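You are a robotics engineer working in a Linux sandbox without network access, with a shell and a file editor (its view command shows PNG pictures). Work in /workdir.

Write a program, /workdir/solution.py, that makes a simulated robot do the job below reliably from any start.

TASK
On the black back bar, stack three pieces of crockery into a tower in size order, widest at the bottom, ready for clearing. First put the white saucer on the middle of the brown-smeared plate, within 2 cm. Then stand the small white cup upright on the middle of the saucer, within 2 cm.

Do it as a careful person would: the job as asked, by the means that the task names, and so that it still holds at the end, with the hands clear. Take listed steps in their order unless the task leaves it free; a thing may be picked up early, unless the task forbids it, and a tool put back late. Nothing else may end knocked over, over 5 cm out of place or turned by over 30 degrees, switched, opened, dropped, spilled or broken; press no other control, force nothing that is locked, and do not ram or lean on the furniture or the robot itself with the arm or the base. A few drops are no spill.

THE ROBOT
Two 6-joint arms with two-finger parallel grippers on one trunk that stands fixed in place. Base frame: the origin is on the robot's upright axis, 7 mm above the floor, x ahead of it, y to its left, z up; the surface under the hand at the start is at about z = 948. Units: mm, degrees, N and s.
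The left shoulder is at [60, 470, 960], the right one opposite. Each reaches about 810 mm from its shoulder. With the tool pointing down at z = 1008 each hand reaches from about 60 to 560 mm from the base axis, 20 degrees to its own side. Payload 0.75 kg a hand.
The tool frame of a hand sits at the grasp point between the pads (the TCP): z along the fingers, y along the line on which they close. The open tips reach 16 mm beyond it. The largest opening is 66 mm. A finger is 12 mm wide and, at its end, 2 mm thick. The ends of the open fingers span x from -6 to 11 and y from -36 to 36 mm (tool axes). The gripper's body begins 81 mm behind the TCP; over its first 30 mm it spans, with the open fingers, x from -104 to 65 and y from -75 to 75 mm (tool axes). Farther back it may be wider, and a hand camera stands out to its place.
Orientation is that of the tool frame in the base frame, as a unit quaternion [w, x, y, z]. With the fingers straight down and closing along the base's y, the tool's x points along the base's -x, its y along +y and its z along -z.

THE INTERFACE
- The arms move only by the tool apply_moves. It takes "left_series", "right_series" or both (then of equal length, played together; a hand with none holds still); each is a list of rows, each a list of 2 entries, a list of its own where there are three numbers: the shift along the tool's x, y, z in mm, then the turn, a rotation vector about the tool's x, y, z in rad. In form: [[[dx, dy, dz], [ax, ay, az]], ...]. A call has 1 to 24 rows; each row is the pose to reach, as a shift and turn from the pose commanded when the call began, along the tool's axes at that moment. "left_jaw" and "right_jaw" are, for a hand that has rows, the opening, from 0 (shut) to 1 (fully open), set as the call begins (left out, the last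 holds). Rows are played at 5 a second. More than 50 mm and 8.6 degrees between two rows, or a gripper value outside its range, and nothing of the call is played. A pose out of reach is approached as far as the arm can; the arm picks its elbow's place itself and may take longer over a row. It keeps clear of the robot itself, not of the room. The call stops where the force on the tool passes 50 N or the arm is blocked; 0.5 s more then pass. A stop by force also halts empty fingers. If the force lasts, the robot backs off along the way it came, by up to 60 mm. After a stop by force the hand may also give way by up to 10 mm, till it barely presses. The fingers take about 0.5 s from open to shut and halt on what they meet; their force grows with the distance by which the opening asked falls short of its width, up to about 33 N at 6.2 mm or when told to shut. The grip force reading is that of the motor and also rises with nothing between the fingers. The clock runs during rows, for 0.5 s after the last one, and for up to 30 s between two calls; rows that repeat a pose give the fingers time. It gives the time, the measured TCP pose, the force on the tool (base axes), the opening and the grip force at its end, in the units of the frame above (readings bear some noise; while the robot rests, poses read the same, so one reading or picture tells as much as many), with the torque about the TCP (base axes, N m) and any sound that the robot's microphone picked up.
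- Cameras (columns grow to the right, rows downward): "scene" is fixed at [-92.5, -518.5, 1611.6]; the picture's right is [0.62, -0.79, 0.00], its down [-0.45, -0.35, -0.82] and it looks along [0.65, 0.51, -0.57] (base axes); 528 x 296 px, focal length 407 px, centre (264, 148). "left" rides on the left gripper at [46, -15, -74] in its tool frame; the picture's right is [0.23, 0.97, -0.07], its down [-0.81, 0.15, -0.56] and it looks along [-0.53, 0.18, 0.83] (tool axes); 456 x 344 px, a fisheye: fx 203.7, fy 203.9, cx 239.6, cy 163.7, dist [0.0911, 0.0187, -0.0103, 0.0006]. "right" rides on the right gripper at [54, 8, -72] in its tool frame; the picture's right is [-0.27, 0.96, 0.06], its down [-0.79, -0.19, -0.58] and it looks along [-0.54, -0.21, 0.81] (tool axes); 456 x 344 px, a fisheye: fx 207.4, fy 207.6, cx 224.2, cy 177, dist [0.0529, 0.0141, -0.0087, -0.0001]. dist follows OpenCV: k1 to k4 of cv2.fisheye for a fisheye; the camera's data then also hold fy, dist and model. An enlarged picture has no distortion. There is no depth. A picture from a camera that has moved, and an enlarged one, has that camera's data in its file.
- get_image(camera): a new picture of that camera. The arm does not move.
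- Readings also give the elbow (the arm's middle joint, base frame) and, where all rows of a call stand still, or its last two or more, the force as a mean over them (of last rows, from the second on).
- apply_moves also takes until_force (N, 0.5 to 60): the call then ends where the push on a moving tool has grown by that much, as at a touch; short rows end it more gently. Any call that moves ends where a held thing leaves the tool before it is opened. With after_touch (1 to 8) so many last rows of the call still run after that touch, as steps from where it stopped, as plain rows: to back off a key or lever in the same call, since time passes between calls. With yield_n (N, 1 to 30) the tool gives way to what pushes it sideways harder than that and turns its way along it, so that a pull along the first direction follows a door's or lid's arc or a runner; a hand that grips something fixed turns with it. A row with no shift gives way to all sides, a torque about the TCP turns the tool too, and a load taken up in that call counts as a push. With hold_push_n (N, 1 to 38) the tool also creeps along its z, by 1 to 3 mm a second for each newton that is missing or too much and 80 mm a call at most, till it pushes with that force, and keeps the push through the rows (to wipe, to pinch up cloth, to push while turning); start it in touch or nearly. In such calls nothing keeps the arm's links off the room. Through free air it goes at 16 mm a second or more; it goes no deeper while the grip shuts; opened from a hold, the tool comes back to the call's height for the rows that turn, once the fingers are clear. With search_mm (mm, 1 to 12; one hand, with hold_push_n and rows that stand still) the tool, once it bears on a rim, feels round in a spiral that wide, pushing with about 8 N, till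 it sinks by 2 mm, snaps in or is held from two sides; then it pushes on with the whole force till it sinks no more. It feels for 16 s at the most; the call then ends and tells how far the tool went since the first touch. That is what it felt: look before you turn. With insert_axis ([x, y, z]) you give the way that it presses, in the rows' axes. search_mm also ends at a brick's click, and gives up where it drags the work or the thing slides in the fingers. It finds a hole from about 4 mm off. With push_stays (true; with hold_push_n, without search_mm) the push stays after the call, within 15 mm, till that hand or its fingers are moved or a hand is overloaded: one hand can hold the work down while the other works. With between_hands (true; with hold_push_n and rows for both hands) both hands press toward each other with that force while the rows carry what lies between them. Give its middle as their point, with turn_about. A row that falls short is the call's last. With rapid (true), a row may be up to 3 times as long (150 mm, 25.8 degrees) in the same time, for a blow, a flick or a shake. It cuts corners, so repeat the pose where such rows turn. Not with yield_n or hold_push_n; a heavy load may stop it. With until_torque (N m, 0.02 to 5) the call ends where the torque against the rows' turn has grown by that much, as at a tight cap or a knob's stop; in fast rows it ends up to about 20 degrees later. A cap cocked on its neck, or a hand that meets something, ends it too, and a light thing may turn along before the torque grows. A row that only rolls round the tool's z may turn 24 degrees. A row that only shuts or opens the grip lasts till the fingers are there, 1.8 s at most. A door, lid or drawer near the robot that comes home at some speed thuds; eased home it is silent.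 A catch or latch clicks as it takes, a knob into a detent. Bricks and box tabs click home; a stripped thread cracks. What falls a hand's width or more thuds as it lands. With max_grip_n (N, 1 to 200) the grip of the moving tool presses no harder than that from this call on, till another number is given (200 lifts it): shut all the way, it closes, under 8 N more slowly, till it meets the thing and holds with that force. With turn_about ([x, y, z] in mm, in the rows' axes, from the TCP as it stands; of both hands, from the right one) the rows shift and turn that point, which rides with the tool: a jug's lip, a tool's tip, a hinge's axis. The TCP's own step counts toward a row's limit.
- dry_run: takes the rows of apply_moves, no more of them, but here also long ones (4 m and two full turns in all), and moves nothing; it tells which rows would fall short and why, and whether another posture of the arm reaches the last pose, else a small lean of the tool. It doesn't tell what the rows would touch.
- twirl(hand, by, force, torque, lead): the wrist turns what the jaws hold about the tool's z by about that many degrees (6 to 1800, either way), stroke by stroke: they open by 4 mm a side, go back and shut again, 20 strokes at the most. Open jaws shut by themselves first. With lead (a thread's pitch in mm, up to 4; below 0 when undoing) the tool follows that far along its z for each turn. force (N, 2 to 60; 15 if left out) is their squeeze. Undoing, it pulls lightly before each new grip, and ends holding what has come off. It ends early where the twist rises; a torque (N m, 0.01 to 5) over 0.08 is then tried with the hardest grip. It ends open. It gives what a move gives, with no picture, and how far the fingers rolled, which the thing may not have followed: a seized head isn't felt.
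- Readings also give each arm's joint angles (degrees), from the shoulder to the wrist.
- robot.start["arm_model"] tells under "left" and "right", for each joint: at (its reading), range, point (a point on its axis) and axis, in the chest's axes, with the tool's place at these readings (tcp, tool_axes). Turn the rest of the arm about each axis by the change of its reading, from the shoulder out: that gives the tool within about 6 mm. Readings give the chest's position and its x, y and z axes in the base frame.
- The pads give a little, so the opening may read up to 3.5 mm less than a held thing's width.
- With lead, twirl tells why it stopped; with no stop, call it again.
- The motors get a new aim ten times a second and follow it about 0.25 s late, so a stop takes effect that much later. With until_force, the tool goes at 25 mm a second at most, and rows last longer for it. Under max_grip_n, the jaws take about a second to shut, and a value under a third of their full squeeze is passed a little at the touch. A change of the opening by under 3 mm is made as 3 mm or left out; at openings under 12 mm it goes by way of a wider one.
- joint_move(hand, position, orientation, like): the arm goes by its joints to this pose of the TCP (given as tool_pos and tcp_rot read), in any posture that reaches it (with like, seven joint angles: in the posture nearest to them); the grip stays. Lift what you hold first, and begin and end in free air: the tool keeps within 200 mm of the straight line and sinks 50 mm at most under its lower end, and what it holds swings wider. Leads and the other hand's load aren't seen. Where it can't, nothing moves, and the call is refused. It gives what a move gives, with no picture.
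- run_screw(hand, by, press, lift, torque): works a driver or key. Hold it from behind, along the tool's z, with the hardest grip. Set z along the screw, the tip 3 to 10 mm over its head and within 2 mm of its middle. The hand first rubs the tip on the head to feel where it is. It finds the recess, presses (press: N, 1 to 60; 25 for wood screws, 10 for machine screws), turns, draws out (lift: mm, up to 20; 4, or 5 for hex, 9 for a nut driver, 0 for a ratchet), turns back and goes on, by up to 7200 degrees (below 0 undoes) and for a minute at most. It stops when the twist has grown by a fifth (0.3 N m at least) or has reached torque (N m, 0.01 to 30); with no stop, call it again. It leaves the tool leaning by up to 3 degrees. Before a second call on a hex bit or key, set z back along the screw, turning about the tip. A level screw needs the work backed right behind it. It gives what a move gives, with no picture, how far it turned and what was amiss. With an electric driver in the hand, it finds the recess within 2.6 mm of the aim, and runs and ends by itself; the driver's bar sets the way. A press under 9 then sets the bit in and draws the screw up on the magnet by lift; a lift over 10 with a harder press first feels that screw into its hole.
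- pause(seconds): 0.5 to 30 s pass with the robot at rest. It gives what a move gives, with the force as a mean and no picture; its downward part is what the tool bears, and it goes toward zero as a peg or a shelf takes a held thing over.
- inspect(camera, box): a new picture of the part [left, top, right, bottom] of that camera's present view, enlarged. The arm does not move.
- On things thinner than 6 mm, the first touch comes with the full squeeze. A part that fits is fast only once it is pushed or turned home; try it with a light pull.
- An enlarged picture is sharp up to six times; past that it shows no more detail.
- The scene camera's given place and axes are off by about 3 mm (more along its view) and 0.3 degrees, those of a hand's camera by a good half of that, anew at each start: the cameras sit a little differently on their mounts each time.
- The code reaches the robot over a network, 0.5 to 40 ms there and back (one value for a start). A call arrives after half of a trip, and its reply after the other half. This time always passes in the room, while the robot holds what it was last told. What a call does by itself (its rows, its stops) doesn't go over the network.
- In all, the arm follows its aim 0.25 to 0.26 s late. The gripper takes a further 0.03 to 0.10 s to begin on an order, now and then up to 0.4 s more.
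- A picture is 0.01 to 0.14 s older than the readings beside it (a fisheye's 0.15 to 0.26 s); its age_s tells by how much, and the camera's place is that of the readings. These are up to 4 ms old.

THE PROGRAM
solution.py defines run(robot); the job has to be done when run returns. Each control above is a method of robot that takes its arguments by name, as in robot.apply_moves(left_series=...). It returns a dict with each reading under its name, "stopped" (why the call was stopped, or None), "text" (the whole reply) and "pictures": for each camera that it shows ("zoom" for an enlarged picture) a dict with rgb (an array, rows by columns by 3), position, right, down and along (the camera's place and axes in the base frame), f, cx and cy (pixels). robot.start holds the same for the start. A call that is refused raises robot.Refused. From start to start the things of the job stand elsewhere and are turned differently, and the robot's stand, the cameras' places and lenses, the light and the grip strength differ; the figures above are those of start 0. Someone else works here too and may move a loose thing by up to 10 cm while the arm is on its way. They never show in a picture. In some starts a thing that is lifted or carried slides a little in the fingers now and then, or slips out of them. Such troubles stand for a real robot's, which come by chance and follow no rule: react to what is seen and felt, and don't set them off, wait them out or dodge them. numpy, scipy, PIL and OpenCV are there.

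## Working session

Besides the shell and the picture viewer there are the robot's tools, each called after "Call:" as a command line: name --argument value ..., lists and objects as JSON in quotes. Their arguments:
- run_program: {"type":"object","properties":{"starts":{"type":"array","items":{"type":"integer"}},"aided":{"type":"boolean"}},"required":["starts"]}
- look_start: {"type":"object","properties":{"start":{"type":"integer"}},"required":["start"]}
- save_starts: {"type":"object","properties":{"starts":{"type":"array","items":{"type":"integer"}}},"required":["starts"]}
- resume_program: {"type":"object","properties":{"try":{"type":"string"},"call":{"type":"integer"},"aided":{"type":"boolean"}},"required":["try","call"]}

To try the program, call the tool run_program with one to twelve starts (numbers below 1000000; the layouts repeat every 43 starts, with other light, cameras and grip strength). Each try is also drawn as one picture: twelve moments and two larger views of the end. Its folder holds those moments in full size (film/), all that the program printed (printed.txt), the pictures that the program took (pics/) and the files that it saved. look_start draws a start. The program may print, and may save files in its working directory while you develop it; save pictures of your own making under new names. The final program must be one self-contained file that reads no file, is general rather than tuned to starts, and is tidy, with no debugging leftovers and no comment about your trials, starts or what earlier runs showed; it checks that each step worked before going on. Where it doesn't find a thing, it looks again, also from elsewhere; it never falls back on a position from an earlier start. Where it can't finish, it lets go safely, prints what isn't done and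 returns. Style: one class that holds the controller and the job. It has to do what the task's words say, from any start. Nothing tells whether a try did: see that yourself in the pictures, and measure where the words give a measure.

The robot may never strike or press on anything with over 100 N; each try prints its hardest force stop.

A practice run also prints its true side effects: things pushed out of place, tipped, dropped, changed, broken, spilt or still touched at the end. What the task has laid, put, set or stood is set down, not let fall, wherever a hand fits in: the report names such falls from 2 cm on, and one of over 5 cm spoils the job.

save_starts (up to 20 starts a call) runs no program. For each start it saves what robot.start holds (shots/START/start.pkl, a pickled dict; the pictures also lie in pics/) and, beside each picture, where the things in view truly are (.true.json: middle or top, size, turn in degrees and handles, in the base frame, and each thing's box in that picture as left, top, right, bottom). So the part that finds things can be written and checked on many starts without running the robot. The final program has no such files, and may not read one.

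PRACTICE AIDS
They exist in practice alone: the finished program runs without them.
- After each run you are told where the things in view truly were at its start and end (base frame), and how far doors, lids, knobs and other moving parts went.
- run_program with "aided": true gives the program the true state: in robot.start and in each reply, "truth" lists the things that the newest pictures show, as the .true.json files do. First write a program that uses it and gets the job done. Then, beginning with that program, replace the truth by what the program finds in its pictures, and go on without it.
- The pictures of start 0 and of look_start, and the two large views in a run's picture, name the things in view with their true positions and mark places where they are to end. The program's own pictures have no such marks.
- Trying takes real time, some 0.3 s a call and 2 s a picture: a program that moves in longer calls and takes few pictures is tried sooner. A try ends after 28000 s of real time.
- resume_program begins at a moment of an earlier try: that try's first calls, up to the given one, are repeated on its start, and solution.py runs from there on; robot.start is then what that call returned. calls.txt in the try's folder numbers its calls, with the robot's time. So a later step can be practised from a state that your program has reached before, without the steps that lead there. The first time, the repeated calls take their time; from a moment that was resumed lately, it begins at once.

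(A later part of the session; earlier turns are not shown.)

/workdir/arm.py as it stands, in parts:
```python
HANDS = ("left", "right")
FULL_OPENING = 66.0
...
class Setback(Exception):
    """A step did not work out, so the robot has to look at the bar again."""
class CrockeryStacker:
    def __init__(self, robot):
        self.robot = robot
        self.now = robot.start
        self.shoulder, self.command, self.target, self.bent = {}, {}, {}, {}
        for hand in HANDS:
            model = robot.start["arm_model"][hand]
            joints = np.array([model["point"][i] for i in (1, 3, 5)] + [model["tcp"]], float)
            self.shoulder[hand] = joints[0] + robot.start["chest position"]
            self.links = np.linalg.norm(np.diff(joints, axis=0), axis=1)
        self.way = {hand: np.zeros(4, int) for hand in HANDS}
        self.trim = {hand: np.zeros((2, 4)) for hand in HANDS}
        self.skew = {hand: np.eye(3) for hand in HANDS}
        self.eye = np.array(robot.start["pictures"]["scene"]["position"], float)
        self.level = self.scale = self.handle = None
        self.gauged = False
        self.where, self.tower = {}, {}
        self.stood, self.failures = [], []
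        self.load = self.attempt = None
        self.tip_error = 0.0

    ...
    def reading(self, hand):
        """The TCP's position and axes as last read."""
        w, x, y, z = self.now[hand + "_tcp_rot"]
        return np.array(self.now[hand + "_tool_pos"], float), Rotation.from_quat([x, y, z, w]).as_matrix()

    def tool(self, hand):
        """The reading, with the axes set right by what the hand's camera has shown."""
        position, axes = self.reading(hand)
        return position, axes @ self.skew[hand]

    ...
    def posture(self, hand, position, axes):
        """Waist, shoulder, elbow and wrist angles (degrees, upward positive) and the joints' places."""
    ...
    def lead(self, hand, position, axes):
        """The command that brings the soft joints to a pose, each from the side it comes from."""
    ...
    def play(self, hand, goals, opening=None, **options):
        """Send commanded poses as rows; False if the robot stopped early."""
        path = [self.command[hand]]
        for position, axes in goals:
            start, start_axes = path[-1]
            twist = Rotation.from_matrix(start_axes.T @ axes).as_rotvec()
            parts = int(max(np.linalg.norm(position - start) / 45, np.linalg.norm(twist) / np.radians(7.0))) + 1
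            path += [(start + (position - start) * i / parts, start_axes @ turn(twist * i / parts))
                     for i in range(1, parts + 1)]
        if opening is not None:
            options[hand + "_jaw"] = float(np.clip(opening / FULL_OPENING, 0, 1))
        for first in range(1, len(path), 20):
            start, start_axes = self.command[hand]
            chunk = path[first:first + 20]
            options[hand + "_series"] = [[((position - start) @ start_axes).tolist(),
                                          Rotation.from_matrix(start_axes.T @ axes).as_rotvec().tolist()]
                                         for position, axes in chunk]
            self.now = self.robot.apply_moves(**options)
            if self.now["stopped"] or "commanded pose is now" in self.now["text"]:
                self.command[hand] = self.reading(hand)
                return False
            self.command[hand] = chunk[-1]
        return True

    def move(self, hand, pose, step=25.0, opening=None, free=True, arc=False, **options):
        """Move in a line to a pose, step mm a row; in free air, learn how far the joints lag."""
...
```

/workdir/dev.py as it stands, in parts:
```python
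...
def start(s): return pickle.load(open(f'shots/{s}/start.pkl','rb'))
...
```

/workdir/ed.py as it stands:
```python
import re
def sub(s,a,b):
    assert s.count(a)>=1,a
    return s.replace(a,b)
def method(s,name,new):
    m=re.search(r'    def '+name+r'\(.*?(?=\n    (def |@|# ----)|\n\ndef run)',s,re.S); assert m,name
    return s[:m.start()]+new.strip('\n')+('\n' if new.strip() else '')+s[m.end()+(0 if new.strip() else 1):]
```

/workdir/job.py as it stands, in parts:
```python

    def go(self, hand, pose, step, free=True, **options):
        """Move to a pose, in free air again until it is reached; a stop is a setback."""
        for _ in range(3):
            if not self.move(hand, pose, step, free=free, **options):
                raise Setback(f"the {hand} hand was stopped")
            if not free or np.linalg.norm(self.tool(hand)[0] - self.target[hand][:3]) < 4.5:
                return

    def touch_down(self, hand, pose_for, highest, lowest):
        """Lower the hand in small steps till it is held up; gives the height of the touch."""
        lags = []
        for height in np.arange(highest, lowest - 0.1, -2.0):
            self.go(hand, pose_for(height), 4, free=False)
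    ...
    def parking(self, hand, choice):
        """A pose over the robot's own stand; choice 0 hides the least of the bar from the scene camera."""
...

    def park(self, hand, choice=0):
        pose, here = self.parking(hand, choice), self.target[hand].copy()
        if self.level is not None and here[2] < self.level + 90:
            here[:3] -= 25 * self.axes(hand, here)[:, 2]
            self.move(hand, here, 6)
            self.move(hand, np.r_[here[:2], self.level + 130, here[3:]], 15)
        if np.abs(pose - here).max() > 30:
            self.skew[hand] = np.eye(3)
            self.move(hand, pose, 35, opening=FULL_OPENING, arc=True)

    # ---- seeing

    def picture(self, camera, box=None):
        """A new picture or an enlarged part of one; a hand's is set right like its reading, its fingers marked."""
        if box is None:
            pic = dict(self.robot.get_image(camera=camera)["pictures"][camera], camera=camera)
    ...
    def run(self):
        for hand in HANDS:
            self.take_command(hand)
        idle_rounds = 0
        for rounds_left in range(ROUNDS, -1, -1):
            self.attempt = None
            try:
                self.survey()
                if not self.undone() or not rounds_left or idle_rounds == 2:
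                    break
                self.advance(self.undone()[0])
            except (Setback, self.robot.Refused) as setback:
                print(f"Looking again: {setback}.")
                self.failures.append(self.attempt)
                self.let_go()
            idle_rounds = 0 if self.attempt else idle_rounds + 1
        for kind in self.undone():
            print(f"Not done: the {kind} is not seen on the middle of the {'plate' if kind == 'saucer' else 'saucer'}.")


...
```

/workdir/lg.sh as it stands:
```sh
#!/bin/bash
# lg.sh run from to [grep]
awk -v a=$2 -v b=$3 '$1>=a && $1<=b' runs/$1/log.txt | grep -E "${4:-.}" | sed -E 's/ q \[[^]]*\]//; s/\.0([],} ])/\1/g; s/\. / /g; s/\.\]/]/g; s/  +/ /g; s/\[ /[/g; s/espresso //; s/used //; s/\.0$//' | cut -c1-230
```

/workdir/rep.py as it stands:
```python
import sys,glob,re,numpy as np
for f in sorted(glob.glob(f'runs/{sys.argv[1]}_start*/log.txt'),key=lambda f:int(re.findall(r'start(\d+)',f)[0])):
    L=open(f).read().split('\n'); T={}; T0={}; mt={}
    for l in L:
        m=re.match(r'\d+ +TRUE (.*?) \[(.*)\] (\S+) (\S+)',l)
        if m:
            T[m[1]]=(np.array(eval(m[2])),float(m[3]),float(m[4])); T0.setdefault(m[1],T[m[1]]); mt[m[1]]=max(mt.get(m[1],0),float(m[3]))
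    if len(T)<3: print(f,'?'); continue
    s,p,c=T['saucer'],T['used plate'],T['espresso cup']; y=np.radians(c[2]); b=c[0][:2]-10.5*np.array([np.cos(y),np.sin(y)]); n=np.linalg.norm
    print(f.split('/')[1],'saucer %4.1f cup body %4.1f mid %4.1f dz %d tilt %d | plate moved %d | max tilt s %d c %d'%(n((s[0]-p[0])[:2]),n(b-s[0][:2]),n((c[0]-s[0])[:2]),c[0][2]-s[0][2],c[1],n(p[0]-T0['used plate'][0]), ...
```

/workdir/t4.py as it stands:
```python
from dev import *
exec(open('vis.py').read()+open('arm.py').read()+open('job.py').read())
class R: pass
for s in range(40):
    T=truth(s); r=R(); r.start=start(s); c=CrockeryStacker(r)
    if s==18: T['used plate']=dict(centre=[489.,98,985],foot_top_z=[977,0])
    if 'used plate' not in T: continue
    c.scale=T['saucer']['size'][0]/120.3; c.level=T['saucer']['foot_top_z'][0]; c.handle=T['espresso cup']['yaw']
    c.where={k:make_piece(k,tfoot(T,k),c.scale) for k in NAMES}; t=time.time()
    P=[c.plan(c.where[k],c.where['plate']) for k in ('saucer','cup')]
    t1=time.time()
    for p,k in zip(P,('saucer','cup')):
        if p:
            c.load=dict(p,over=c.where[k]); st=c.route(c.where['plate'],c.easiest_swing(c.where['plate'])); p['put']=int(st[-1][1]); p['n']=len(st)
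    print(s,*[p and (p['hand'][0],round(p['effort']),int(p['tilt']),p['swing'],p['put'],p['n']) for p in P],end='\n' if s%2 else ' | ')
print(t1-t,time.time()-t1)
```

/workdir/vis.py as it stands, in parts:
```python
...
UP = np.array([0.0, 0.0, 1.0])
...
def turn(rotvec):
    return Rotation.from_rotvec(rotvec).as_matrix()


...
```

```bash
cd /workdir && python3 rep.py 015 | cut -c1-130; for s in 33 34 35 36 37 38 39 2 8 13 17 19; do n=$(grep -m1 DROP runs/015_start$s/log.txt | cut -d' ' -f1); echo "$s: $(./lg.sh 015_start$s $n $((n+14)) 'DROP|TRUE|SURVEY' | sed -E 's/level.*\} \{/{/; s/TRUE //' | paste -sd'|' | cut -c1-330)"; done
```

```text
015_start2 saucer  2.0 cup body  2.7 mid 10.0 dz 25 tilt 0 | plate moved 0 | max tilt s 19 c 2 [-2.  0.] [-2.  2.] ['103103 PRINT 
015_start8 saucer  7.2 cup body  8.3 mid 10.0 dz 25 tilt 0 | plate moved 0 | max tilt s 17 c 2 [ 4. -6.] [-8.  2.] ['80 the cup ha
015_start13 saucer 11.4 cup body 70.9 mid 78.9 dz 18 tilt 60 | plate moved 1 | max tilt s 18 c 60 [-7.  9.] [ 51. -50.] ['114114 P
015_start17 saucer 10.2 cup body  0.3 mid 10.8 dz 26 tilt 0 | plate moved 24 | max tilt s 18 c 7 [10. -2.] [0. 0.] ['8787 PRINT DR
015_start19 saucer  6.3 cup body 127.5 mid 137.0 dz 8 tilt 78 | plate moved 2 | max tilt s 17 c 78 [-2.  6.] [  33. -123.] ['75 th
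015_start33 saucer  7.8 cup body  5.9 mid 15.8 dz 25 tilt 0 | plate moved 0 | max tilt s 19 c 1 [6. 5.] [1. 6.] ['5050 PRINT DROP 
015_start34 saucer  8.6 cup body  1.7 mid  9.5 dz 25 tilt 0 | plate moved 3 | max tilt s 28 c 2 [ 7. -5.] [-0. -2.] ['4545 PRINT D
015_start35 saucer  7.1 cup body  1.8 mid 10.2 dz 26 tilt 0 | plate moved 0 | max tilt s 18 c 1 [-7. -1.] [ 0. -2.] ['3737 PRINT D
015_start36 saucer 10.0 cup body  1.5 mid  9.4 dz 25 tilt 0 | plate moved 2 | max tilt s 18 c 2 [ 6. -8.] [-1.  0.] ['4242 PRINT D
015_start37 saucer  7.2 cup body 10.3 mid  8.1 dz 25 tilt 0 | plate moved 2 | max tilt s 18 c 2 [ 4. -6.] [-9.  5.] ['4242 PRINT D
015_start38 saucer  3.0 cup body  4.0 mid  9.2 dz 27 tilt 0 | plate moved 0 | max tilt s 18 c 24 [0. 3.] [ 0. -4.] ['3939 PRINT DR
015_start39 saucer  2.0 cup body  6.4 mid 16.8 dz 25 tilt 0 | plate moved 0 | max tilt s 18 c 4 [ 0. -2.] [ 1. -6.] ['83 the cup h
33: 50 PRINT DROP saucer 24|51 saucer [362, -214, 877] 0 72|59 SURVEY {'saucer': [6, 5, 7]}
34: 45 PRINT DROP saucer 40|46 saucer [419, -154, 860] 4 89|55 SURVEY {'saucer': [21, 19, 8]}
35: 37 PRINT DROP saucer 58|38 saucer [379, 79, 871] 0 -76|45 SURVEY {'saucer': [-7, -2, 7]}|50 cup [649, -266, 884] 0 -20
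36: 42 PRINT DROP saucer 78|43 saucer [434, 285, 859] 0 -20|43 plate [400, 155, 859] 0 -97|52 SURVEY {}
37: 42 PRINT DROP saucer 100|43 saucer [455, 109, 840] 6 -105|53 SURVEY {'saucer': [42, 105, 4]}
38: 39 PRINT DROP saucer 122|40 saucer [495, 77, 920] 0 -98
39: 119 PRINT DROP cup 22|120 saucer [589, -74, 874] 0 -8|120 cup [596, -77, 899] 0 -102|125 SURVEY {'saucer': [-2, -2, 6], 'cup': [8, 5, 14]}
2: 103 PRINT DROP cup 38|104 saucer [548, -21, 876] 0 136|104 cup [554, -23, 901] 0 48|109 SURVEY {'saucer': [-2, 2, 7], 'cup': [-4, -10, 13]}
8: 104 PRINT DROP cup 52|105 saucer [611, -66, 842] 0 93|105 cup [605, -74, 867] 0 -79|111 SURVEY {'saucer': [4, -6, 6], 'cup': [-6, -5, 13]}
13: 114 PRINT DROP cup 68|115 saucer [316, -101, 859] 0 -147|115 cup [377, -151, 877] 60 -1
17: 87 PRINT DROP cup 84|88 cup [577, -337, 908] 0 -37|94 SURVEY {'saucer': [10, 0, 7]}
19: 97 PRINT DROP cup 98|98 cup [468, -195, 857] 57 -59|98 plate [420, -74, 841] 0 103|99 cup [458, -199, 854] 78 -49
```

```bash
cd /workdir && ./lg.sh 015_start38 40 75 | cut -c1-170; ./lg.sh 015_start38 75 175 'PLAN|PRINT|touch|TRUE saucer' | cut -c1-100 | paste -sd'|'
```

```text
40 TRUE saucer [495, 77, 920] 0 -98
40 mv l [412 120 987 65 -90 0] e [0.1 -1.9 4.2] F [11 -10 -5] w 40.1
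41 jaws 0 0
41 PRINT Looking again: the saucer is not in the fingers.
42 mv l [395 136 998 65 -90 0] e [0.4 -0 1.9] F [10 -11 -5] w 0
43 mv l [395 136 1043 65 -90 0] e [-0.8 0.6 1.9] F [1 -1 -11] w 0
45 mv l [60 260 1130 0 0 0] e [273.1 -145 -52.6] F [1 -2 -6] w 66
50 mv l [165 288 1130 0 0 0] e [153.9 -118.3 -134.1] F [7 -9 1] w 66
51 mv r [242 -365 1130 0 0 0] e [-0.3 -0.6 -0.6] F [5 3 0] w 66
54 SURVEY level 913 scale 0.974 handle None {'saucer': [486, 79, 913], 'plate': [372, -11, 913], 'cup': [650, -75, 912]} {}
54 PLAN saucer {'hand': 'left', 'tilt': 65, 'swing': 0, 'effort': 12}
56 mv l [424 136 1038 51 -90 0] e [-23.4 59.8 -100.2] F [-10 6 4] w 22.4
57 mv l [424 136 1038 51 -90 0] e [-23.5 61.7 -95.8] F [10 -9 -7] w 22.4
58 mv l [424 136 1038 51 -90 0] e [-25.8 60.6 -95.7] F [7 -6 -9] w 22.4
59 track saucer [492.9 80.8 912.4] skew [0.4 0.3 3 ] sup 1
60 mv l [431 136 988 51 -90 0] e [-32.8 48 -53.6] F [-15 19 28] w 22.4
61 mv l [431 136 988 51 -90 0] e [-31 43.9 -54.8] F [-13 11 17] w 22.4
62 mv l [431 136 988 51 -90 0] e [-30 42.2 -54.6] F [-17 16 21] w 22.4
63 track saucer [494.1 80 910.9] skew [0.3 0.2 3 ] sup 1
64 TEXT stopped in row 3 (left hand): the force on the tool passed its limit at 52 N (the readings are from after the stop); the commanded pose is now the measured one
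64 mv l [436 133 947 51 -90 0] e [-30.6 39 -11.2] F [3 -5 -0] w 22.4
64 PRINT Looking again: the left hand was stopped.
65 mv l [390 184 952 51 -90 0] e [-5.2 -6.3 9.3] F [10 -10 -5] w 22.4
66 mv l [390 184 1043 51 -90 0] e [-4.3 -5 10.9] F [1 1 -10] w 22.4
68 mv l [60 260 1130 0 0 0] e [312.8 -85.4 -75.2] F [1 -1 -9] w 66
69 mv r [270 -470 1130 0 0 0] e [1.7 1.8 -0.5] F [4 1 4] w 66
73 mv l [165 288 1130 0 0 0] e [139 -87.7 -147.3] F [9 -10 1] w 66
74 mv r [242 -365 1130 0 0 0] e [-0.4 -1.6 -0.4] F [-2 -1 -3] w 66
77 PLAN saucer {'hand': 'left', 'tilt': 65, 'swing': -22, 'effort': 17.6}|78 PRINT Looking again: the left hand was stopped.|93 PLAN saucer {'hand': 'left', 'tilt': 65, 'swing': 0, 'effort': 24}|94 PRINT Looking again: the left hand was stopped.|103 PLAN saucer {'hand': 'left', 'tilt': 65, 'swing': -40, 'effort': 24.8}|104 PRINT Looking again: the left hand was stopped.|116 PLAN saucer {'hand': 'right', 'tilt': 65, 'swing': 40, 'effort': 24.8}|137 touch -2.1|142 TRUE saucer [495, 83, 923] 5 -98|143 TRUE saucer [496, 81, 930] 18 -99|144 TRUE saucer [495, 80, 946] 13 -98|145 TRUE saucer [494, 82, 950] 13 -98|146 TRUE saucer [494, 83, 951] 12 -98|148 TRUE saucer [458, 67, 949] 13 -100|149 TRUE saucer [459, 68, 950] 13 -100|150 TRUE saucer [459, 68, 951] 13 -100|152 TRUE saucer [429, 57, 954] 13 -102|153 TRUE saucer [428, 58, 954] 13 -102|154 TRUE saucer [429, 57, 953] 13 -102|156 TRUE saucer [400, 46, 957] 13 -104|158 TRUE saucer [372, 35, 958] 12 -105|160 TRUE saucer [347, 23, 960] 12 -107|163 TRUE saucer [365, 5, 957] 12 -110|165 TRUE saucer [380, -13, 957] 13 -112|167 TRUE saucer [380, -14, 950] 15 -112|169 TRUE saucer [381, -15, 944] 15 -112|170 TRUE saucer [381, -15, 942] 15 -112|171 TRUE saucer [380, -15, 940] 15 -112|172 TRUE saucer [381, -15, 937] 15 -112|173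 TRUE saucer [381, -15, 936] 15 -113|173 touch 6|174 TRUE saucer [379, -16, 932] 9 -112|175 TRUE saucer [381, -12, 927] 0 -112
```

```bash
cd /workdir && ls runs/015_start38; sed -n '42,47p' runs/015_start38/calls.txt | cut -c1-900; awk '$1>=42 && $1<=58' runs/015_start38/log.txt | grep -E 'mv l|TEXT' | cut -c1-220; grep -h TEXT runs/01[2-5]*/log.txt | sed -E 's/[0-9.]+/N/g' | sort | uniq -c | cut -c1-420
```

```text
calls.txt
film
film.png
log.txt
pics
pics.pkl
printed.txt
solution.py
42 53.6 s apply_moves
43 55.3 s apply_moves
44 56.1 s apply_moves
45 59.2 s apply_moves
46 59.3 s get_image
47 59.9 s inspect
42  mv l [395. 136. 998.  65. -90.   0.] e [ 0.4 -0.   1.9] q [ -3. -13.  95.] F [ 10. -11.  -5.] w 0.0
43  mv l [ 395.  136. 1043.   65.  -90.    0.] e [-0.8  0.6  1.9] q [-1. -3. 93.] F [  1.  -1. -11.] w 0.0
45  mv l [  60.  260. 1130.    0.    0.    0.] e [ 273.1 -145.   -52.6] q [45. 19. 15.] F [ 1. -2. -6.] w 66.0
50  mv l [ 165.  288. 1130.    0.    0.    0.] e [ 153.9 -118.3 -134.1] q [100.  19. -16.] F [ 7. -9.  1.] w 66.0
56  mv l [ 424.  136. 1038.   51.  -90.    0.] e [ -23.4   59.8 -100.2] q [175.  14. -48.] F [-10.   6.   4.] w 22.4
57  mv l [ 424.  136. 1038.   51.  -90.    0.] e [-23.5  61.7 -95.8] q [174.  14. -47.] F [10. -9. -7.] w 22.4
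58  mv l [ 424.  136. 1038.   51.  -90.    0.] e [-25.8  60.6 -95.7] q [172.  13. -45.] F [ 7. -6. -9.] w 22.4
      4 N TEXT  stopped in row N (left hand): the force on the tool passed its limit at N N (the readings are from after the stop); the commanded pose is now the measured one
      1 N TEXT  stopped in row N (left hand): the held thing left the tool; the commanded pose is now the measured one
```

View /workdir/runs/015_start38/film.png

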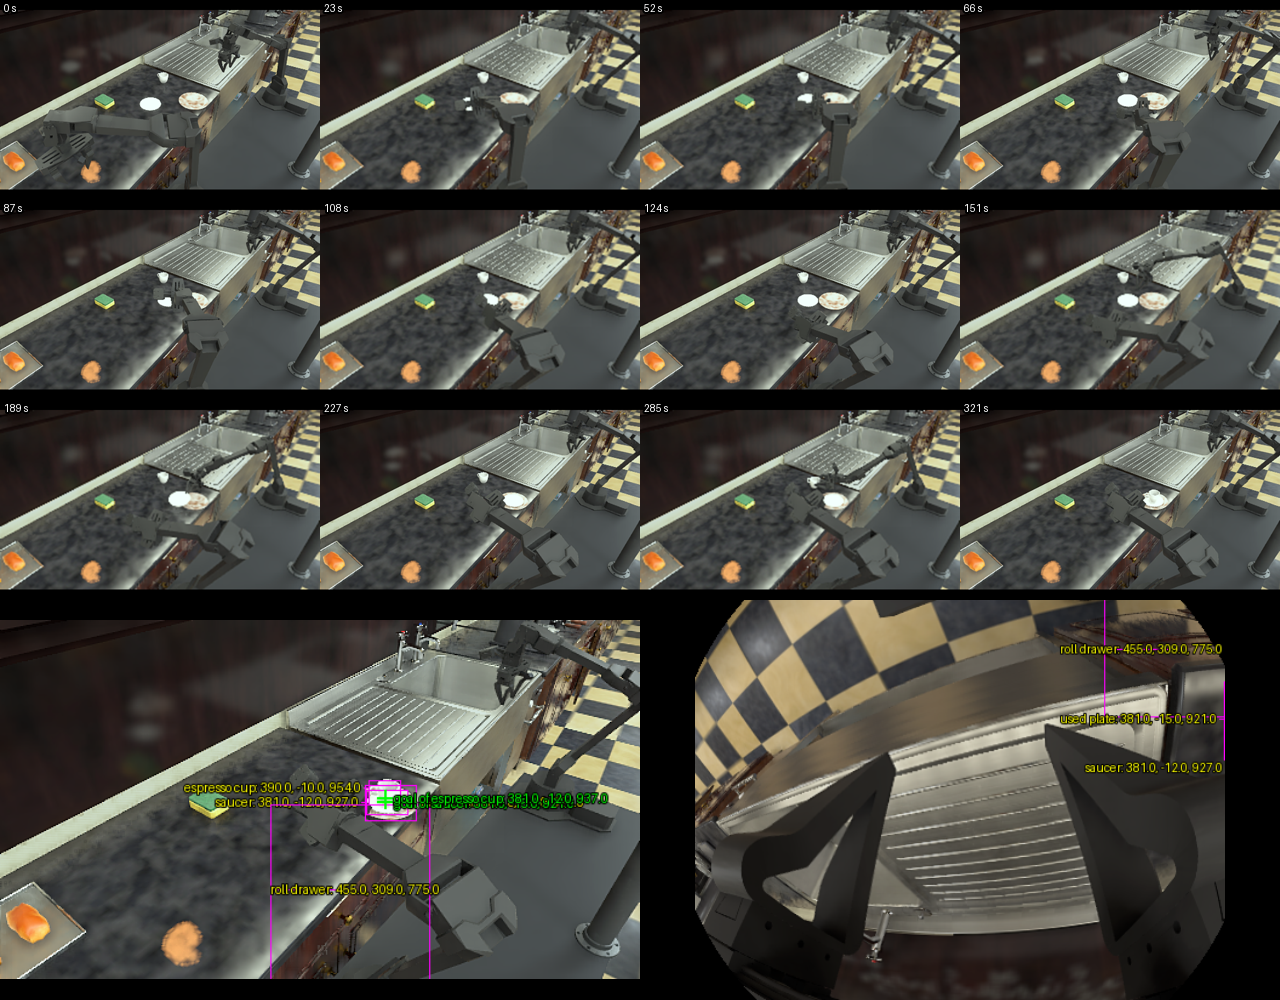

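```bash
cd /workdir && sed -n '38,58p' runs/015_start38/calls.txt | paste -sd'|'; cat > solution.py <<'E'
def run(robot):
    print(robot.start.get("stopped")); print(robot.start["text"][:2500])
E
```

```text
38 48.2 s apply_moves|39 48.3 s get_image|40 49.7 s apply_moves|41 51.6 s apply_moves|42 53.6 s apply_moves|43 55.3 s apply_moves|44 56.1 s apply_moves|45 59.2 s apply_moves|46 59.3 s get_image|47 59.9 s inspect|48 60.0 s inspect|49 60.3 s inspect|50 62.9 s apply_moves|51 65.5 s apply_moves|52 65.5 s get_image|53 65.8 s inspect|54 66.3 s inspect|55 69.5 s apply_moves|56 70.4 s apply_moves|57 71.6 s apply_moves|58 72.7 s apply_moves
```

Call:
resume_program --try "015_start38" --call 44

```text
start 38: the program ran to its end; ended at 56 s after 0 calls; force stops 0; side effects: none; picture: runs/016_start38/film.png
truly, at the start (base frame, mm): saucer middle [547.0, 169.0, 920.0], turned -88.0 degrees; used plate top [381.0, -15.0, 921.0], turned -99.0 degrees; espresso cup middle [670.0, -75.0, 940.0], turned 1.0 degrees; used plate middle [381.0, -15.0, 921.0], turned 81.0 degrees; chicken pie middle [387.0, 1003.0, 939.0], turned 5.0 degrees; pie plate middle [387.0, 1003.0, 921.0], turned 5.0 degrees; sausage roll middle [689.0, 832.0, 935.0], turned 5.0 degrees; sausage roll middle [682.0, 924.0, 935.0], turned 5.0 degrees
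truly, at the end (base frame, mm): saucer middle [495.0, 77.0, 920.0], turned -98.0 degrees; espresso cup middle [670.0, -75.0, 940.0], turned 1.0 degrees; used plate middle [381.0, -15.0, 921.0], turned 81.0 degrees; roll drawer middle [455.0, 309.0, 775.0], slid to 0.0 (shut 0.0, open 361.0); sponge middle [750.0, 333.0, 930.0]
truly, parts that move: roll drawer slides from 0 (shut) to 361 (open) mm: 0 at the start, 0 to 0 on the way, 0 at the end
None
time: 56.1
left_tool_pos: [385.1, 135.3, 1050.6]
left_tcp_rot: [0.2, -0.32, 0.781, -0.497]
left_wrist_force: [8.6, -8.0, -3.4]
left_wrist_torque: [-0.37, -0.18, 0.03]
left_grip_width: 66.0
left_finger_force: 0.1
left_joint angles: [45.8, -8.3, 0.0, 124.0, -3.5, -0.5, 93.9]
left_elbow: [70.9, 459.2, 1265.2]
left hand out of reach, approached as far as the arm can: row 1 (row 1: the arm can't take that pose from this posture; short by 9.0 mm and 3.0 degrees)
right_tool_pos: [270.6, -470.6, 1127.0]
right_tcp_rot: [-0.004, -0.001, 1.0, 0.001]
right_wrist_force: [11.6, 1.4, 7.5]
right_wrist_torque: [-0.06, -0.33, -0.05]
right_grip_width: 66.0
right_finger_force: 0.0
right_joint angles: [-0.3, -26.2, 0.0, 102.4, 0.1, 104.3, -0.3]
right_elbow: [-19.0, -470.0, 1256.1]
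left joints allow a turn about the tool's z of: [360.0, -260.0]
chest position: [0.1, 0.0, 959.9]
chest axes: [[1.0, 0.0, 0.0], [0.0, 1.0, 0.0], [0.0, 0.0, 1.0]]
```

```bash
cd /workdir && cat vis.py arm.py job.py > solution.py && cat >> solution.py <<'E'

def run(robot):
    np.set_printoptions(suppress=True,precision=2,linewidth=200)
    c=CrockeryStacker(robot); h='left'
    def show(t):
        o=c.now; print(t,o['time'],o['left_tool_pos'],o['left_tcp_rot'],o['left_joint angles'][4:],[l for l in o['text'].split('\n') if 'reach' in l or 'stop' in l])
    show('start'); print([k for k in robot.start])
    for i in range(2):
        c.now=robot.apply_moves(left_series=[[[0,0,0],[0,0,0]]]*4); show('zero')
    # slow pitch through the straight wrist, about the arm's hinge, then with a sideways error
    for side in (0,0.1,0.3,1.0):
        for sign in (1,-1,-1,1):
            p,R=c.reading(h); _,piv,hinge=c.posture(h,p,R); a=hinge@R; b=np.cross(a,[0,0,1]); L=c.links[2]
            rows=[]
            for i in range(1,7):
                v=np.radians(a*sign*i+b*side*sign*i/6); rows.append([((turn(v)-np.eye(3))@[0,0,L]).tolist(),v.tolist()])
            c.now=robot.apply_moves(left_series=rows); show(f'side {side} {sign}')
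E
```

```text
(no output)
```

Call:
resume_program --try "015_start38" --call 44

```text
start 38: the program crashed; ended at 56 s after 0 calls; force stops 0; side effects: none; picture: runs/017_start38/film.png
truly, at the start (base frame, mm): saucer middle [547.0, 169.0, 920.0], turned -88.0 degrees; used plate top [381.0, -15.0, 921.0], turned -99.0 degrees; espresso cup middle [670.0, -75.0, 940.0], turned 1.0 degrees; used plate middle [381.0, -15.0, 921.0], turned 81.0 degrees; chicken pie middle [387.0, 1003.0, 939.0], turned 5.0 degrees; pie plate middle [387.0, 1003.0, 921.0], turned 5.0 degrees; sausage roll middle [689.0, 832.0, 935.0], turned 5.0 degrees; sausage roll middle [682.0, 924.0, 935.0], turned 5.0 degrees
truly, at the end (base frame, mm): saucer middle [495.0, 77.0, 920.0], turned -98.0 degrees; used plate top [381.0, -15.0, 921.0], turned -99.0 degrees; espresso cup middle [670.0, -75.0, 940.0], turned 1.0 degrees; used plate middle [381.0, -15.0, 921.0], turned 81.0 degrees; roll drawer middle [455.0, 309.0, 775.0], slid to 0.0 (shut 0.0, open 361.0); sponge middle [750.0, 333.0, 930.0]
truly, parts that move: roll drawer slides from 0 (shut) to 361 (open) mm: 0 at the start, 0 to 0 on the way, 0 at the end
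Traceback (most recent call last):
  File "solution.py", line 1199, in run
    c=CrockeryStacker(robot); h='left'
  File "solution.py", line 379, in __init__
    self.eye = np.array(robot.start["pictures"]["scene"]["position"], float)
                        ~~~~~~~~~~~~~~~~~~~~~~~^^^^^^^^^
KeyError: 'scene'
```

```bash
cd /workdir && python3 - <<'E'
s=open('solution.py').read()
a="    c=CrockeryStacker(robot); h='left'"
if 'get_image(camera="scene")["pictures"]\n' not in s:
    s=s.replace(a,'    robot.start["pictures"]=robot.get_image(camera="scene")["pictures"]\n'+a)
open('solution.py','w').write(s)
E
tail -22 solution.py | head -6
```

```text
def run(robot):
    CrockeryStacker(robot).run()

def run(robot):
```

Call:
resume_program --try "015_start38" --call 44

```text
start 38: the program ran to its end; ended at 87 s after 19 calls; force stops 0; side effects: none; picture: runs/018_start38/film.png
truly, at the start (base frame, mm): saucer middle [547.0, 169.0, 920.0], turned -88.0 degrees; used plate top [381.0, -15.0, 921.0], turned -99.0 degrees; espresso cup middle [670.0, -75.0, 940.0], turned 1.0 degrees; used plate middle [381.0, -15.0, 921.0], turned 81.0 degrees; chicken pie middle [387.0, 1003.0, 939.0], turned 5.0 degrees; pie plate middle [387.0, 1003.0, 921.0], turned 5.0 degrees; sausage roll middle [689.0, 832.0, 935.0], turned 5.0 degrees; sausage roll middle [682.0, 924.0, 935.0], turned 5.0 degrees
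truly, at the end (base frame, mm): saucer middle [495.0, 77.0, 920.0], turned -98.0 degrees; used plate top [381.0, -15.0, 921.0], turned -99.0 degrees; espresso cup middle [670.0, -75.0, 940.0], turned 1.0 degrees; used plate middle [381.0, -15.0, 921.0], turned 81.0 degrees; roll drawer middle [455.0, 309.0, 775.0], slid to 0.0 (shut 0.0, open 361.0); sponge middle [750.0, 333.0, 930.0]
truly, parts that move: roll drawer slides from 0 (shut) to 361 (open) mm: 0 at the start, 0 to 0 on the way, 0 at the end
start 56.1 [385.1, 135.3, 1050.6] [0.2, -0.32, 0.781, -0.497] [-3.5, -0.5, 93.9] ["left hand out of reach, approached as far as the arm can: row 1 (row 1: the arm can't take that pose from this posture; short by 9.0 mm and 3.0 degrees)"]
['stopped', 'text', 'time', 'left_tool_pos', 'left_tcp_rot', 'left_wrist_force', 'left_wrist_torque', 'left_grip_width', 'left_finger_force', 'left_joint angles', 'left_elbow', 'left hand out of reach, approached as far as the arm can', 'right_tool_pos', 'right_tcp_rot', 'right_wrist_force', 'right_wrist_torque', 'right_grip_width', 'right_finger_force', 'right_joint angles', 'right_elbow', "left joints allow a turn about the tool's z of", 'chest position', 'chest axes', 'pictures', 'arm_model']
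zero 57.5 [384.8, 135.4, 1051.4] [0.2, -0.32, 0.781, -0.498] [-3.5, -0.5, 93.8] []
zero 58.9 [384.8, 135.4, 1051.4] [0.2, -0.32, 0.781, -0.498] [-3.5, -0.5, 93.8] []
side 0 1 60.6 [388.0, 128.7, 1067.8] [0.213, -0.306, 0.759, -0.533] [-2.9, -5.7, 92.9] []
side 0 -1 62.4 [383.7, 134.8, 1050.3] [0.199, -0.32, 0.782, -0.497] [-5.0, -0.2, 95.4] []
side 0 -1 64.1 [376.7, 141.7, 1032.2] [0.185, -0.327, 0.807, -0.455] [-2.7, 5.6, 92.8] []
side 0 1 65.8 [382.9, 134.5, 1050.0] [0.197, -0.319, 0.783, -0.496] [-1.5, -0.2, 91.9] []
side 0.1 1 67.6 [388.6, 129.1, 1068.7] [0.216, -0.307, 0.757, -0.534] [1.6, -6.1, 88.5] []
side 0.1 -1 69.3 [383.3, 134.3, 1050.6] [0.199, -0.318, 0.782, -0.498] [1.8, -0.5, 88.5] []
side 0.1 -1 71.1 [376.0, 141.1, 1032.0] [0.183, -0.325, 0.808, -0.456] [0.8, 5.4, 89.1] []
side 0.1 1 72.8 [382.1, 135.0, 1048.3] [0.198, -0.318, 0.785, -0.493] [5.5, 0.1, 84.6] []
side 0.3 1 74.6 [388.9, 130.1, 1067.4] [0.216, -0.311, 0.757, -0.532] [5.1, -5.8, 85.3] []
side 0.3 -1 76.3 [383.2, 134.0, 1050.9] [0.2, -0.318, 0.781, -0.5] [4.5, -0.8, 85.8] []
side 0.3 -1 78.2 [374.8, 140.2, 1031.7] [0.18, -0.326, 0.809, -0.456] [3.4, 5.5, 86.8] []
side 0.3 1 79.9 [381.5, 134.8, 1047.0] [0.198, -0.316, 0.788, -0.49] [5.0, 0.5, 84.9] []
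side 1.0 1 81.9 [390.4, 130.7, 1068.4] [0.22, -0.312, 0.755, -0.533] [8.8, -6.3, 81.6] []
side 1.0 -1 83.6 [383.4, 133.9, 1051.6] [0.202, -0.316, 0.781, -0.5] [7.3, -1.0, 82.7] []
side 1.0 -1 85.3 [373.1, 138.4, 1032.3] [0.177, -0.32, 0.81, -0.459] [11.0, 5.5, 78.9] []
side 1.0 1 87.1 [382.3, 134.7, 1048.4] [0.2, -0.315, 0.786, -0.493] [10.2, 0.0, 79.6] []
```

```bash
cd /workdir && grep -c adrift arm.py job.py; python3 - <<'E'
from ed import *
a=open('arm.py').read()
if 'adrift' not in a:
    a=sub(a,'''            if self.now["stopped"] or "commanded pose is now" in self.now["text"]:
                self.command[hand] = self.reading(hand)
                return False
''','''            here = self.reading(hand)
            if self.now["stopped"] or "out of reach" in self.now["text"] or np.linalg.norm(here[0] - chunk[-1][0]) > 45:
                self.command[hand] = here if self.now["stopped"] else self.lead(hand, *here)
                self.adrift.add(hand)
                return False
''')
    a=sub(a,'False if the robot stopped early.','False if the hand was stopped or fell short.')
    a=sub(a,'''        self.way = {''','''        self.adrift = set()  # hands whose commanded pose is known only roughly
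        self.way = {''')
    a=method(a+'\n\ndef run','take_command','''
    def upright_pose(self, hand):
        """The pose that points a hand straight down, just above where it is."""
        position, axes = self.reading(hand)
        pose = np.r_[position + 4 * UP, 0.0, 0.0, 0.0]
        pose[4] = np.degrees(Rotation.from_matrix(self.axes(hand, pose).T @ axes).as_rotvec()[2])
        return pose

    def take_command(self, hand, pose):
        """Bring a hand to an upright pose by its joints, so that its commanded pose is known exactly."""
        x, y, z, w = Rotation.from_matrix(self.axes(hand, pose)).as_quat()
        like = [*self.now[hand + "_joint angles"][:4], 0.0, 100.0, -pose[4]]
        try:
            self.now = self.robot.joint_move(hand=hand, position=pose[:3].tolist(), orientation=[w, x, y, z], like=like)
        except self.robot.Refused:
            return
        if self.now["stopped"]:
            self.target[hand], self.command[hand] = self.upright_pose(hand), self.reading(hand)
        else:
            self.target[hand], self.command[hand] = pose, (pose[:3].copy(), self.axes(hand, pose))
            self.adrift.discard(hand)
''').replace('\n\ndef run','')
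    a=sub(a,'''        self.adrift = set()  #''','''        self.command = {hand: self.reading(hand) for hand in HANDS}
        self.target = {hand: self.upright_pose(hand) for hand in HANDS}
        self.adrift = set(HANDS)  #''')
    a=sub(a,'self.shoulder, self.command, self.target, self.bent = {}, {}, {}, {}','self.shoulder, self.bent = {}, {}')
    open('arm.py','w').write(a)
s=open('job.py').read()
if 'adrift' not in s:
    s=method(s,'go','''
    def go(self, hand, pose, step, free=True, **options):
        """Move to a pose, and again if the hand falls short or, in free air, misses it; a stop is a setback."""
        for attempt in range(3):
            done = self.move(hand, pose, step / (1 + attempt), free=free, **options)
            if self.now["stopped"]:
                raise Setback(f"the {hand} hand was stopped")
            if done and (not free or np.linalg.norm(self.tool(hand)[0] - self.target[hand][:3]) < 4.5):
                return
        if not done:
            raise Setback(f"the {hand} hand cannot reach its pose")
''')
    s=method(s,'park','''
    def park(self, hand, choice=0):
        """Draw a hand back along its fingers, lift it and swing it over the stand."""
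        pose, here = self.parking(hand, choice), self.target[hand].copy()
        if self.level is not None and here[2] < self.level + 90:
            here[:3] -= 25 * self.axes(hand, here)[:, 2]
            self.move(hand, here, 6)
            self.move(hand, np.r_[here[:2], self.level + 130, min(here[3], 45), here[4:]], 12)
        if np.abs(pose - here).max() > 30:
            self.skew[hand] = np.eye(3)
            if not self.move(hand, pose, 35, opening=FULL_OPENING, arc=True):
                self.move(hand, pose, 15, arc=True)
        if hand in self.adrift:
            self.take_command(hand, pose)
''')
    s=sub(s,'            self.take_command(hand)\n','            self.take_command(hand, self.upright_pose(hand))\n')
    open('job.py','w').write(s)
E
tail -25 arm.py; cat vis.py arm.py job.py dbg.py > solution.py; python3 t4.py | tail -2; ./lg.sh 015_start17 94 185 'PLAN|PRINT|track|closely|TRUE used|SURVEY' | cut -c1-140
```

```text
arm.py:0
job.py:0
        return done

    def jaws(self, hand, opening, rows=3, **options):
        return self.play(hand, [self.command[hand]] * rows, opening, **options)

    def upright_pose(self, hand):
        """The pose that points a hand straight down, just above where it is."""
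        position, axes = self.reading(hand)
        pose = np.r_[position + 4 * UP, 0.0, 0.0, 0.0]
        pose[4] = np.degrees(Rotation.from_matrix(self.axes(hand, pose).T @ axes).as_rotvec()[2])
        return pose

    def take_command(self, hand, pose):
        """Bring a hand to an upright pose by its joints, so that its commanded pose is known exactly."""
        x, y, z, w = Rotation.from_matrix(self.axes(hand, pose)).as_quat()
        like = [*self.now[hand + "_joint angles"][:4], 0.0, 100.0, -pose[4]]
        try:
            self.now = self.robot.joint_move(hand=hand, position=pose[:3].tolist(), orientation=[w, x, y, z], like=like)
        except self.robot.Refused:
            return
        if self.now["stopped"]:
            self.target[hand], self.command[hand] = self.upright_pose(hand), self.reading(hand)
        else:
            self.target[hand], self.command[hand] = pose, (pose[:3].copy(), self.axes(hand, pose))
            self.adrift.discard(hand)
38 ('l', 0, 65, 0, 0, 7) ('r', 5, 55, 0, 0, 8) | 39 ('l', 1, 65, 0, 0, 7) ('r', 2, 50, 0, 0, 7)
0.2625899314880371 0.07825255393981934
94 SURVEY level 874.3 scale 0.945 handle 145 {'plate': [490, -279, 874], 'cup': [570, -348, 874], 'saucer': [501, -279, 881]} {'saucer': [10
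94 PLAN cup {'hand': 'right', 'tilt': 50, 'swing': -40, 'effort': 70.13346507523056}
96 track cup [565.1 -346.9 868.4] skew [0 -1.3 1.9] sup 0.83
98 track cup [569.2 -353.9 871.3] skew [-0 -0.9 2.7] sup 0.82
100 closely sup 0.33
100 PRINT Looking again: the cup is not where it was.
106 SURVEY level 874.3 scale 0.945 handle 145 {'plate': [490, -279, 874], 'cup': [570, -348, 874], 'saucer': [501, -279, 881]} {'saucer': [1
106 PLAN cup {'hand': 'right', 'tilt': 50, 'swing': -60, 'effort': 78.10088416733333}
108 track cup [561.1 -346.8 868.7] skew [0 -1 3.4] sup 0.85
110 track cup [564.6 -352.1 871.3] skew [-0 -0.7 4.2] sup 0.81
113 closely sup 0.4
113 PRINT Looking again: the cup is not where it was.
119 SURVEY level 874.3 scale 0.945 handle 145 {'plate': [490, -279, 874], 'cup': [570, -348, 874], 'saucer': [501, -279, 881]} {'saucer': [1
119 PLAN cup {'hand': 'right', 'tilt': 50, 'swing': -40, 'effort': 82.11070276677856}
121 track cup [564.4 -347.5 868.1] skew [-0 -1.1 1.9] sup 0.83
123 track cup [569 -353.7 870.8] skew [-0 -0.4 2.5] sup 0.82
125 closely sup 0.35
125 PRINT Looking again: the cup is not where it was.
131 SURVEY level 874.3 scale 0.945 handle 145 {'plate': [490, -279, 874], 'cup': [570, -348, 874], 'saucer': [501, -279, 881]} {'saucer': [1
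131 PLAN cup {'hand': 'right', 'tilt': 50, 'swing': -60, 'effort': 90.14205859621893}
133 track cup [561.4 -346.4 869.1] skew [0 -1.2 3.3] sup 0.85
135 track cup [564.5 -352 871.1] skew [-0 -0.7 4 ] sup 0.81
137 closely sup 0.47
137 track close cup [569.2 -356.3 870.5] [0 0]
138 TRUE plate [489, -265, 890] 0 -91
139 TRUE plate [510, -268, 890] 1 -102
140 TRUE plate [514, -269, 890] 0 -103
157 track plate [550.7 -309.6 874.1] skew [-0 -1 4.1] sup 0.25
162 track plate [595.6 -306 871.3] skew [-0 0.2 3.3] sup 0.7
167 track plate [585.7 -299.8 866.5] skew [-0 0.8 2.4] sup 0.45
184 SURVEY level 874.3 scale 0.945 handle 10 {'plate': [515, -283, 874], 'cup': [638, -292, 874], 'saucer': [525, -286, 881]} {'saucer': [10
184 PLAN cup {'hand': 'right', 'tilt': 50, 'swing': 0, 'effort': 25.372669717613192}
```

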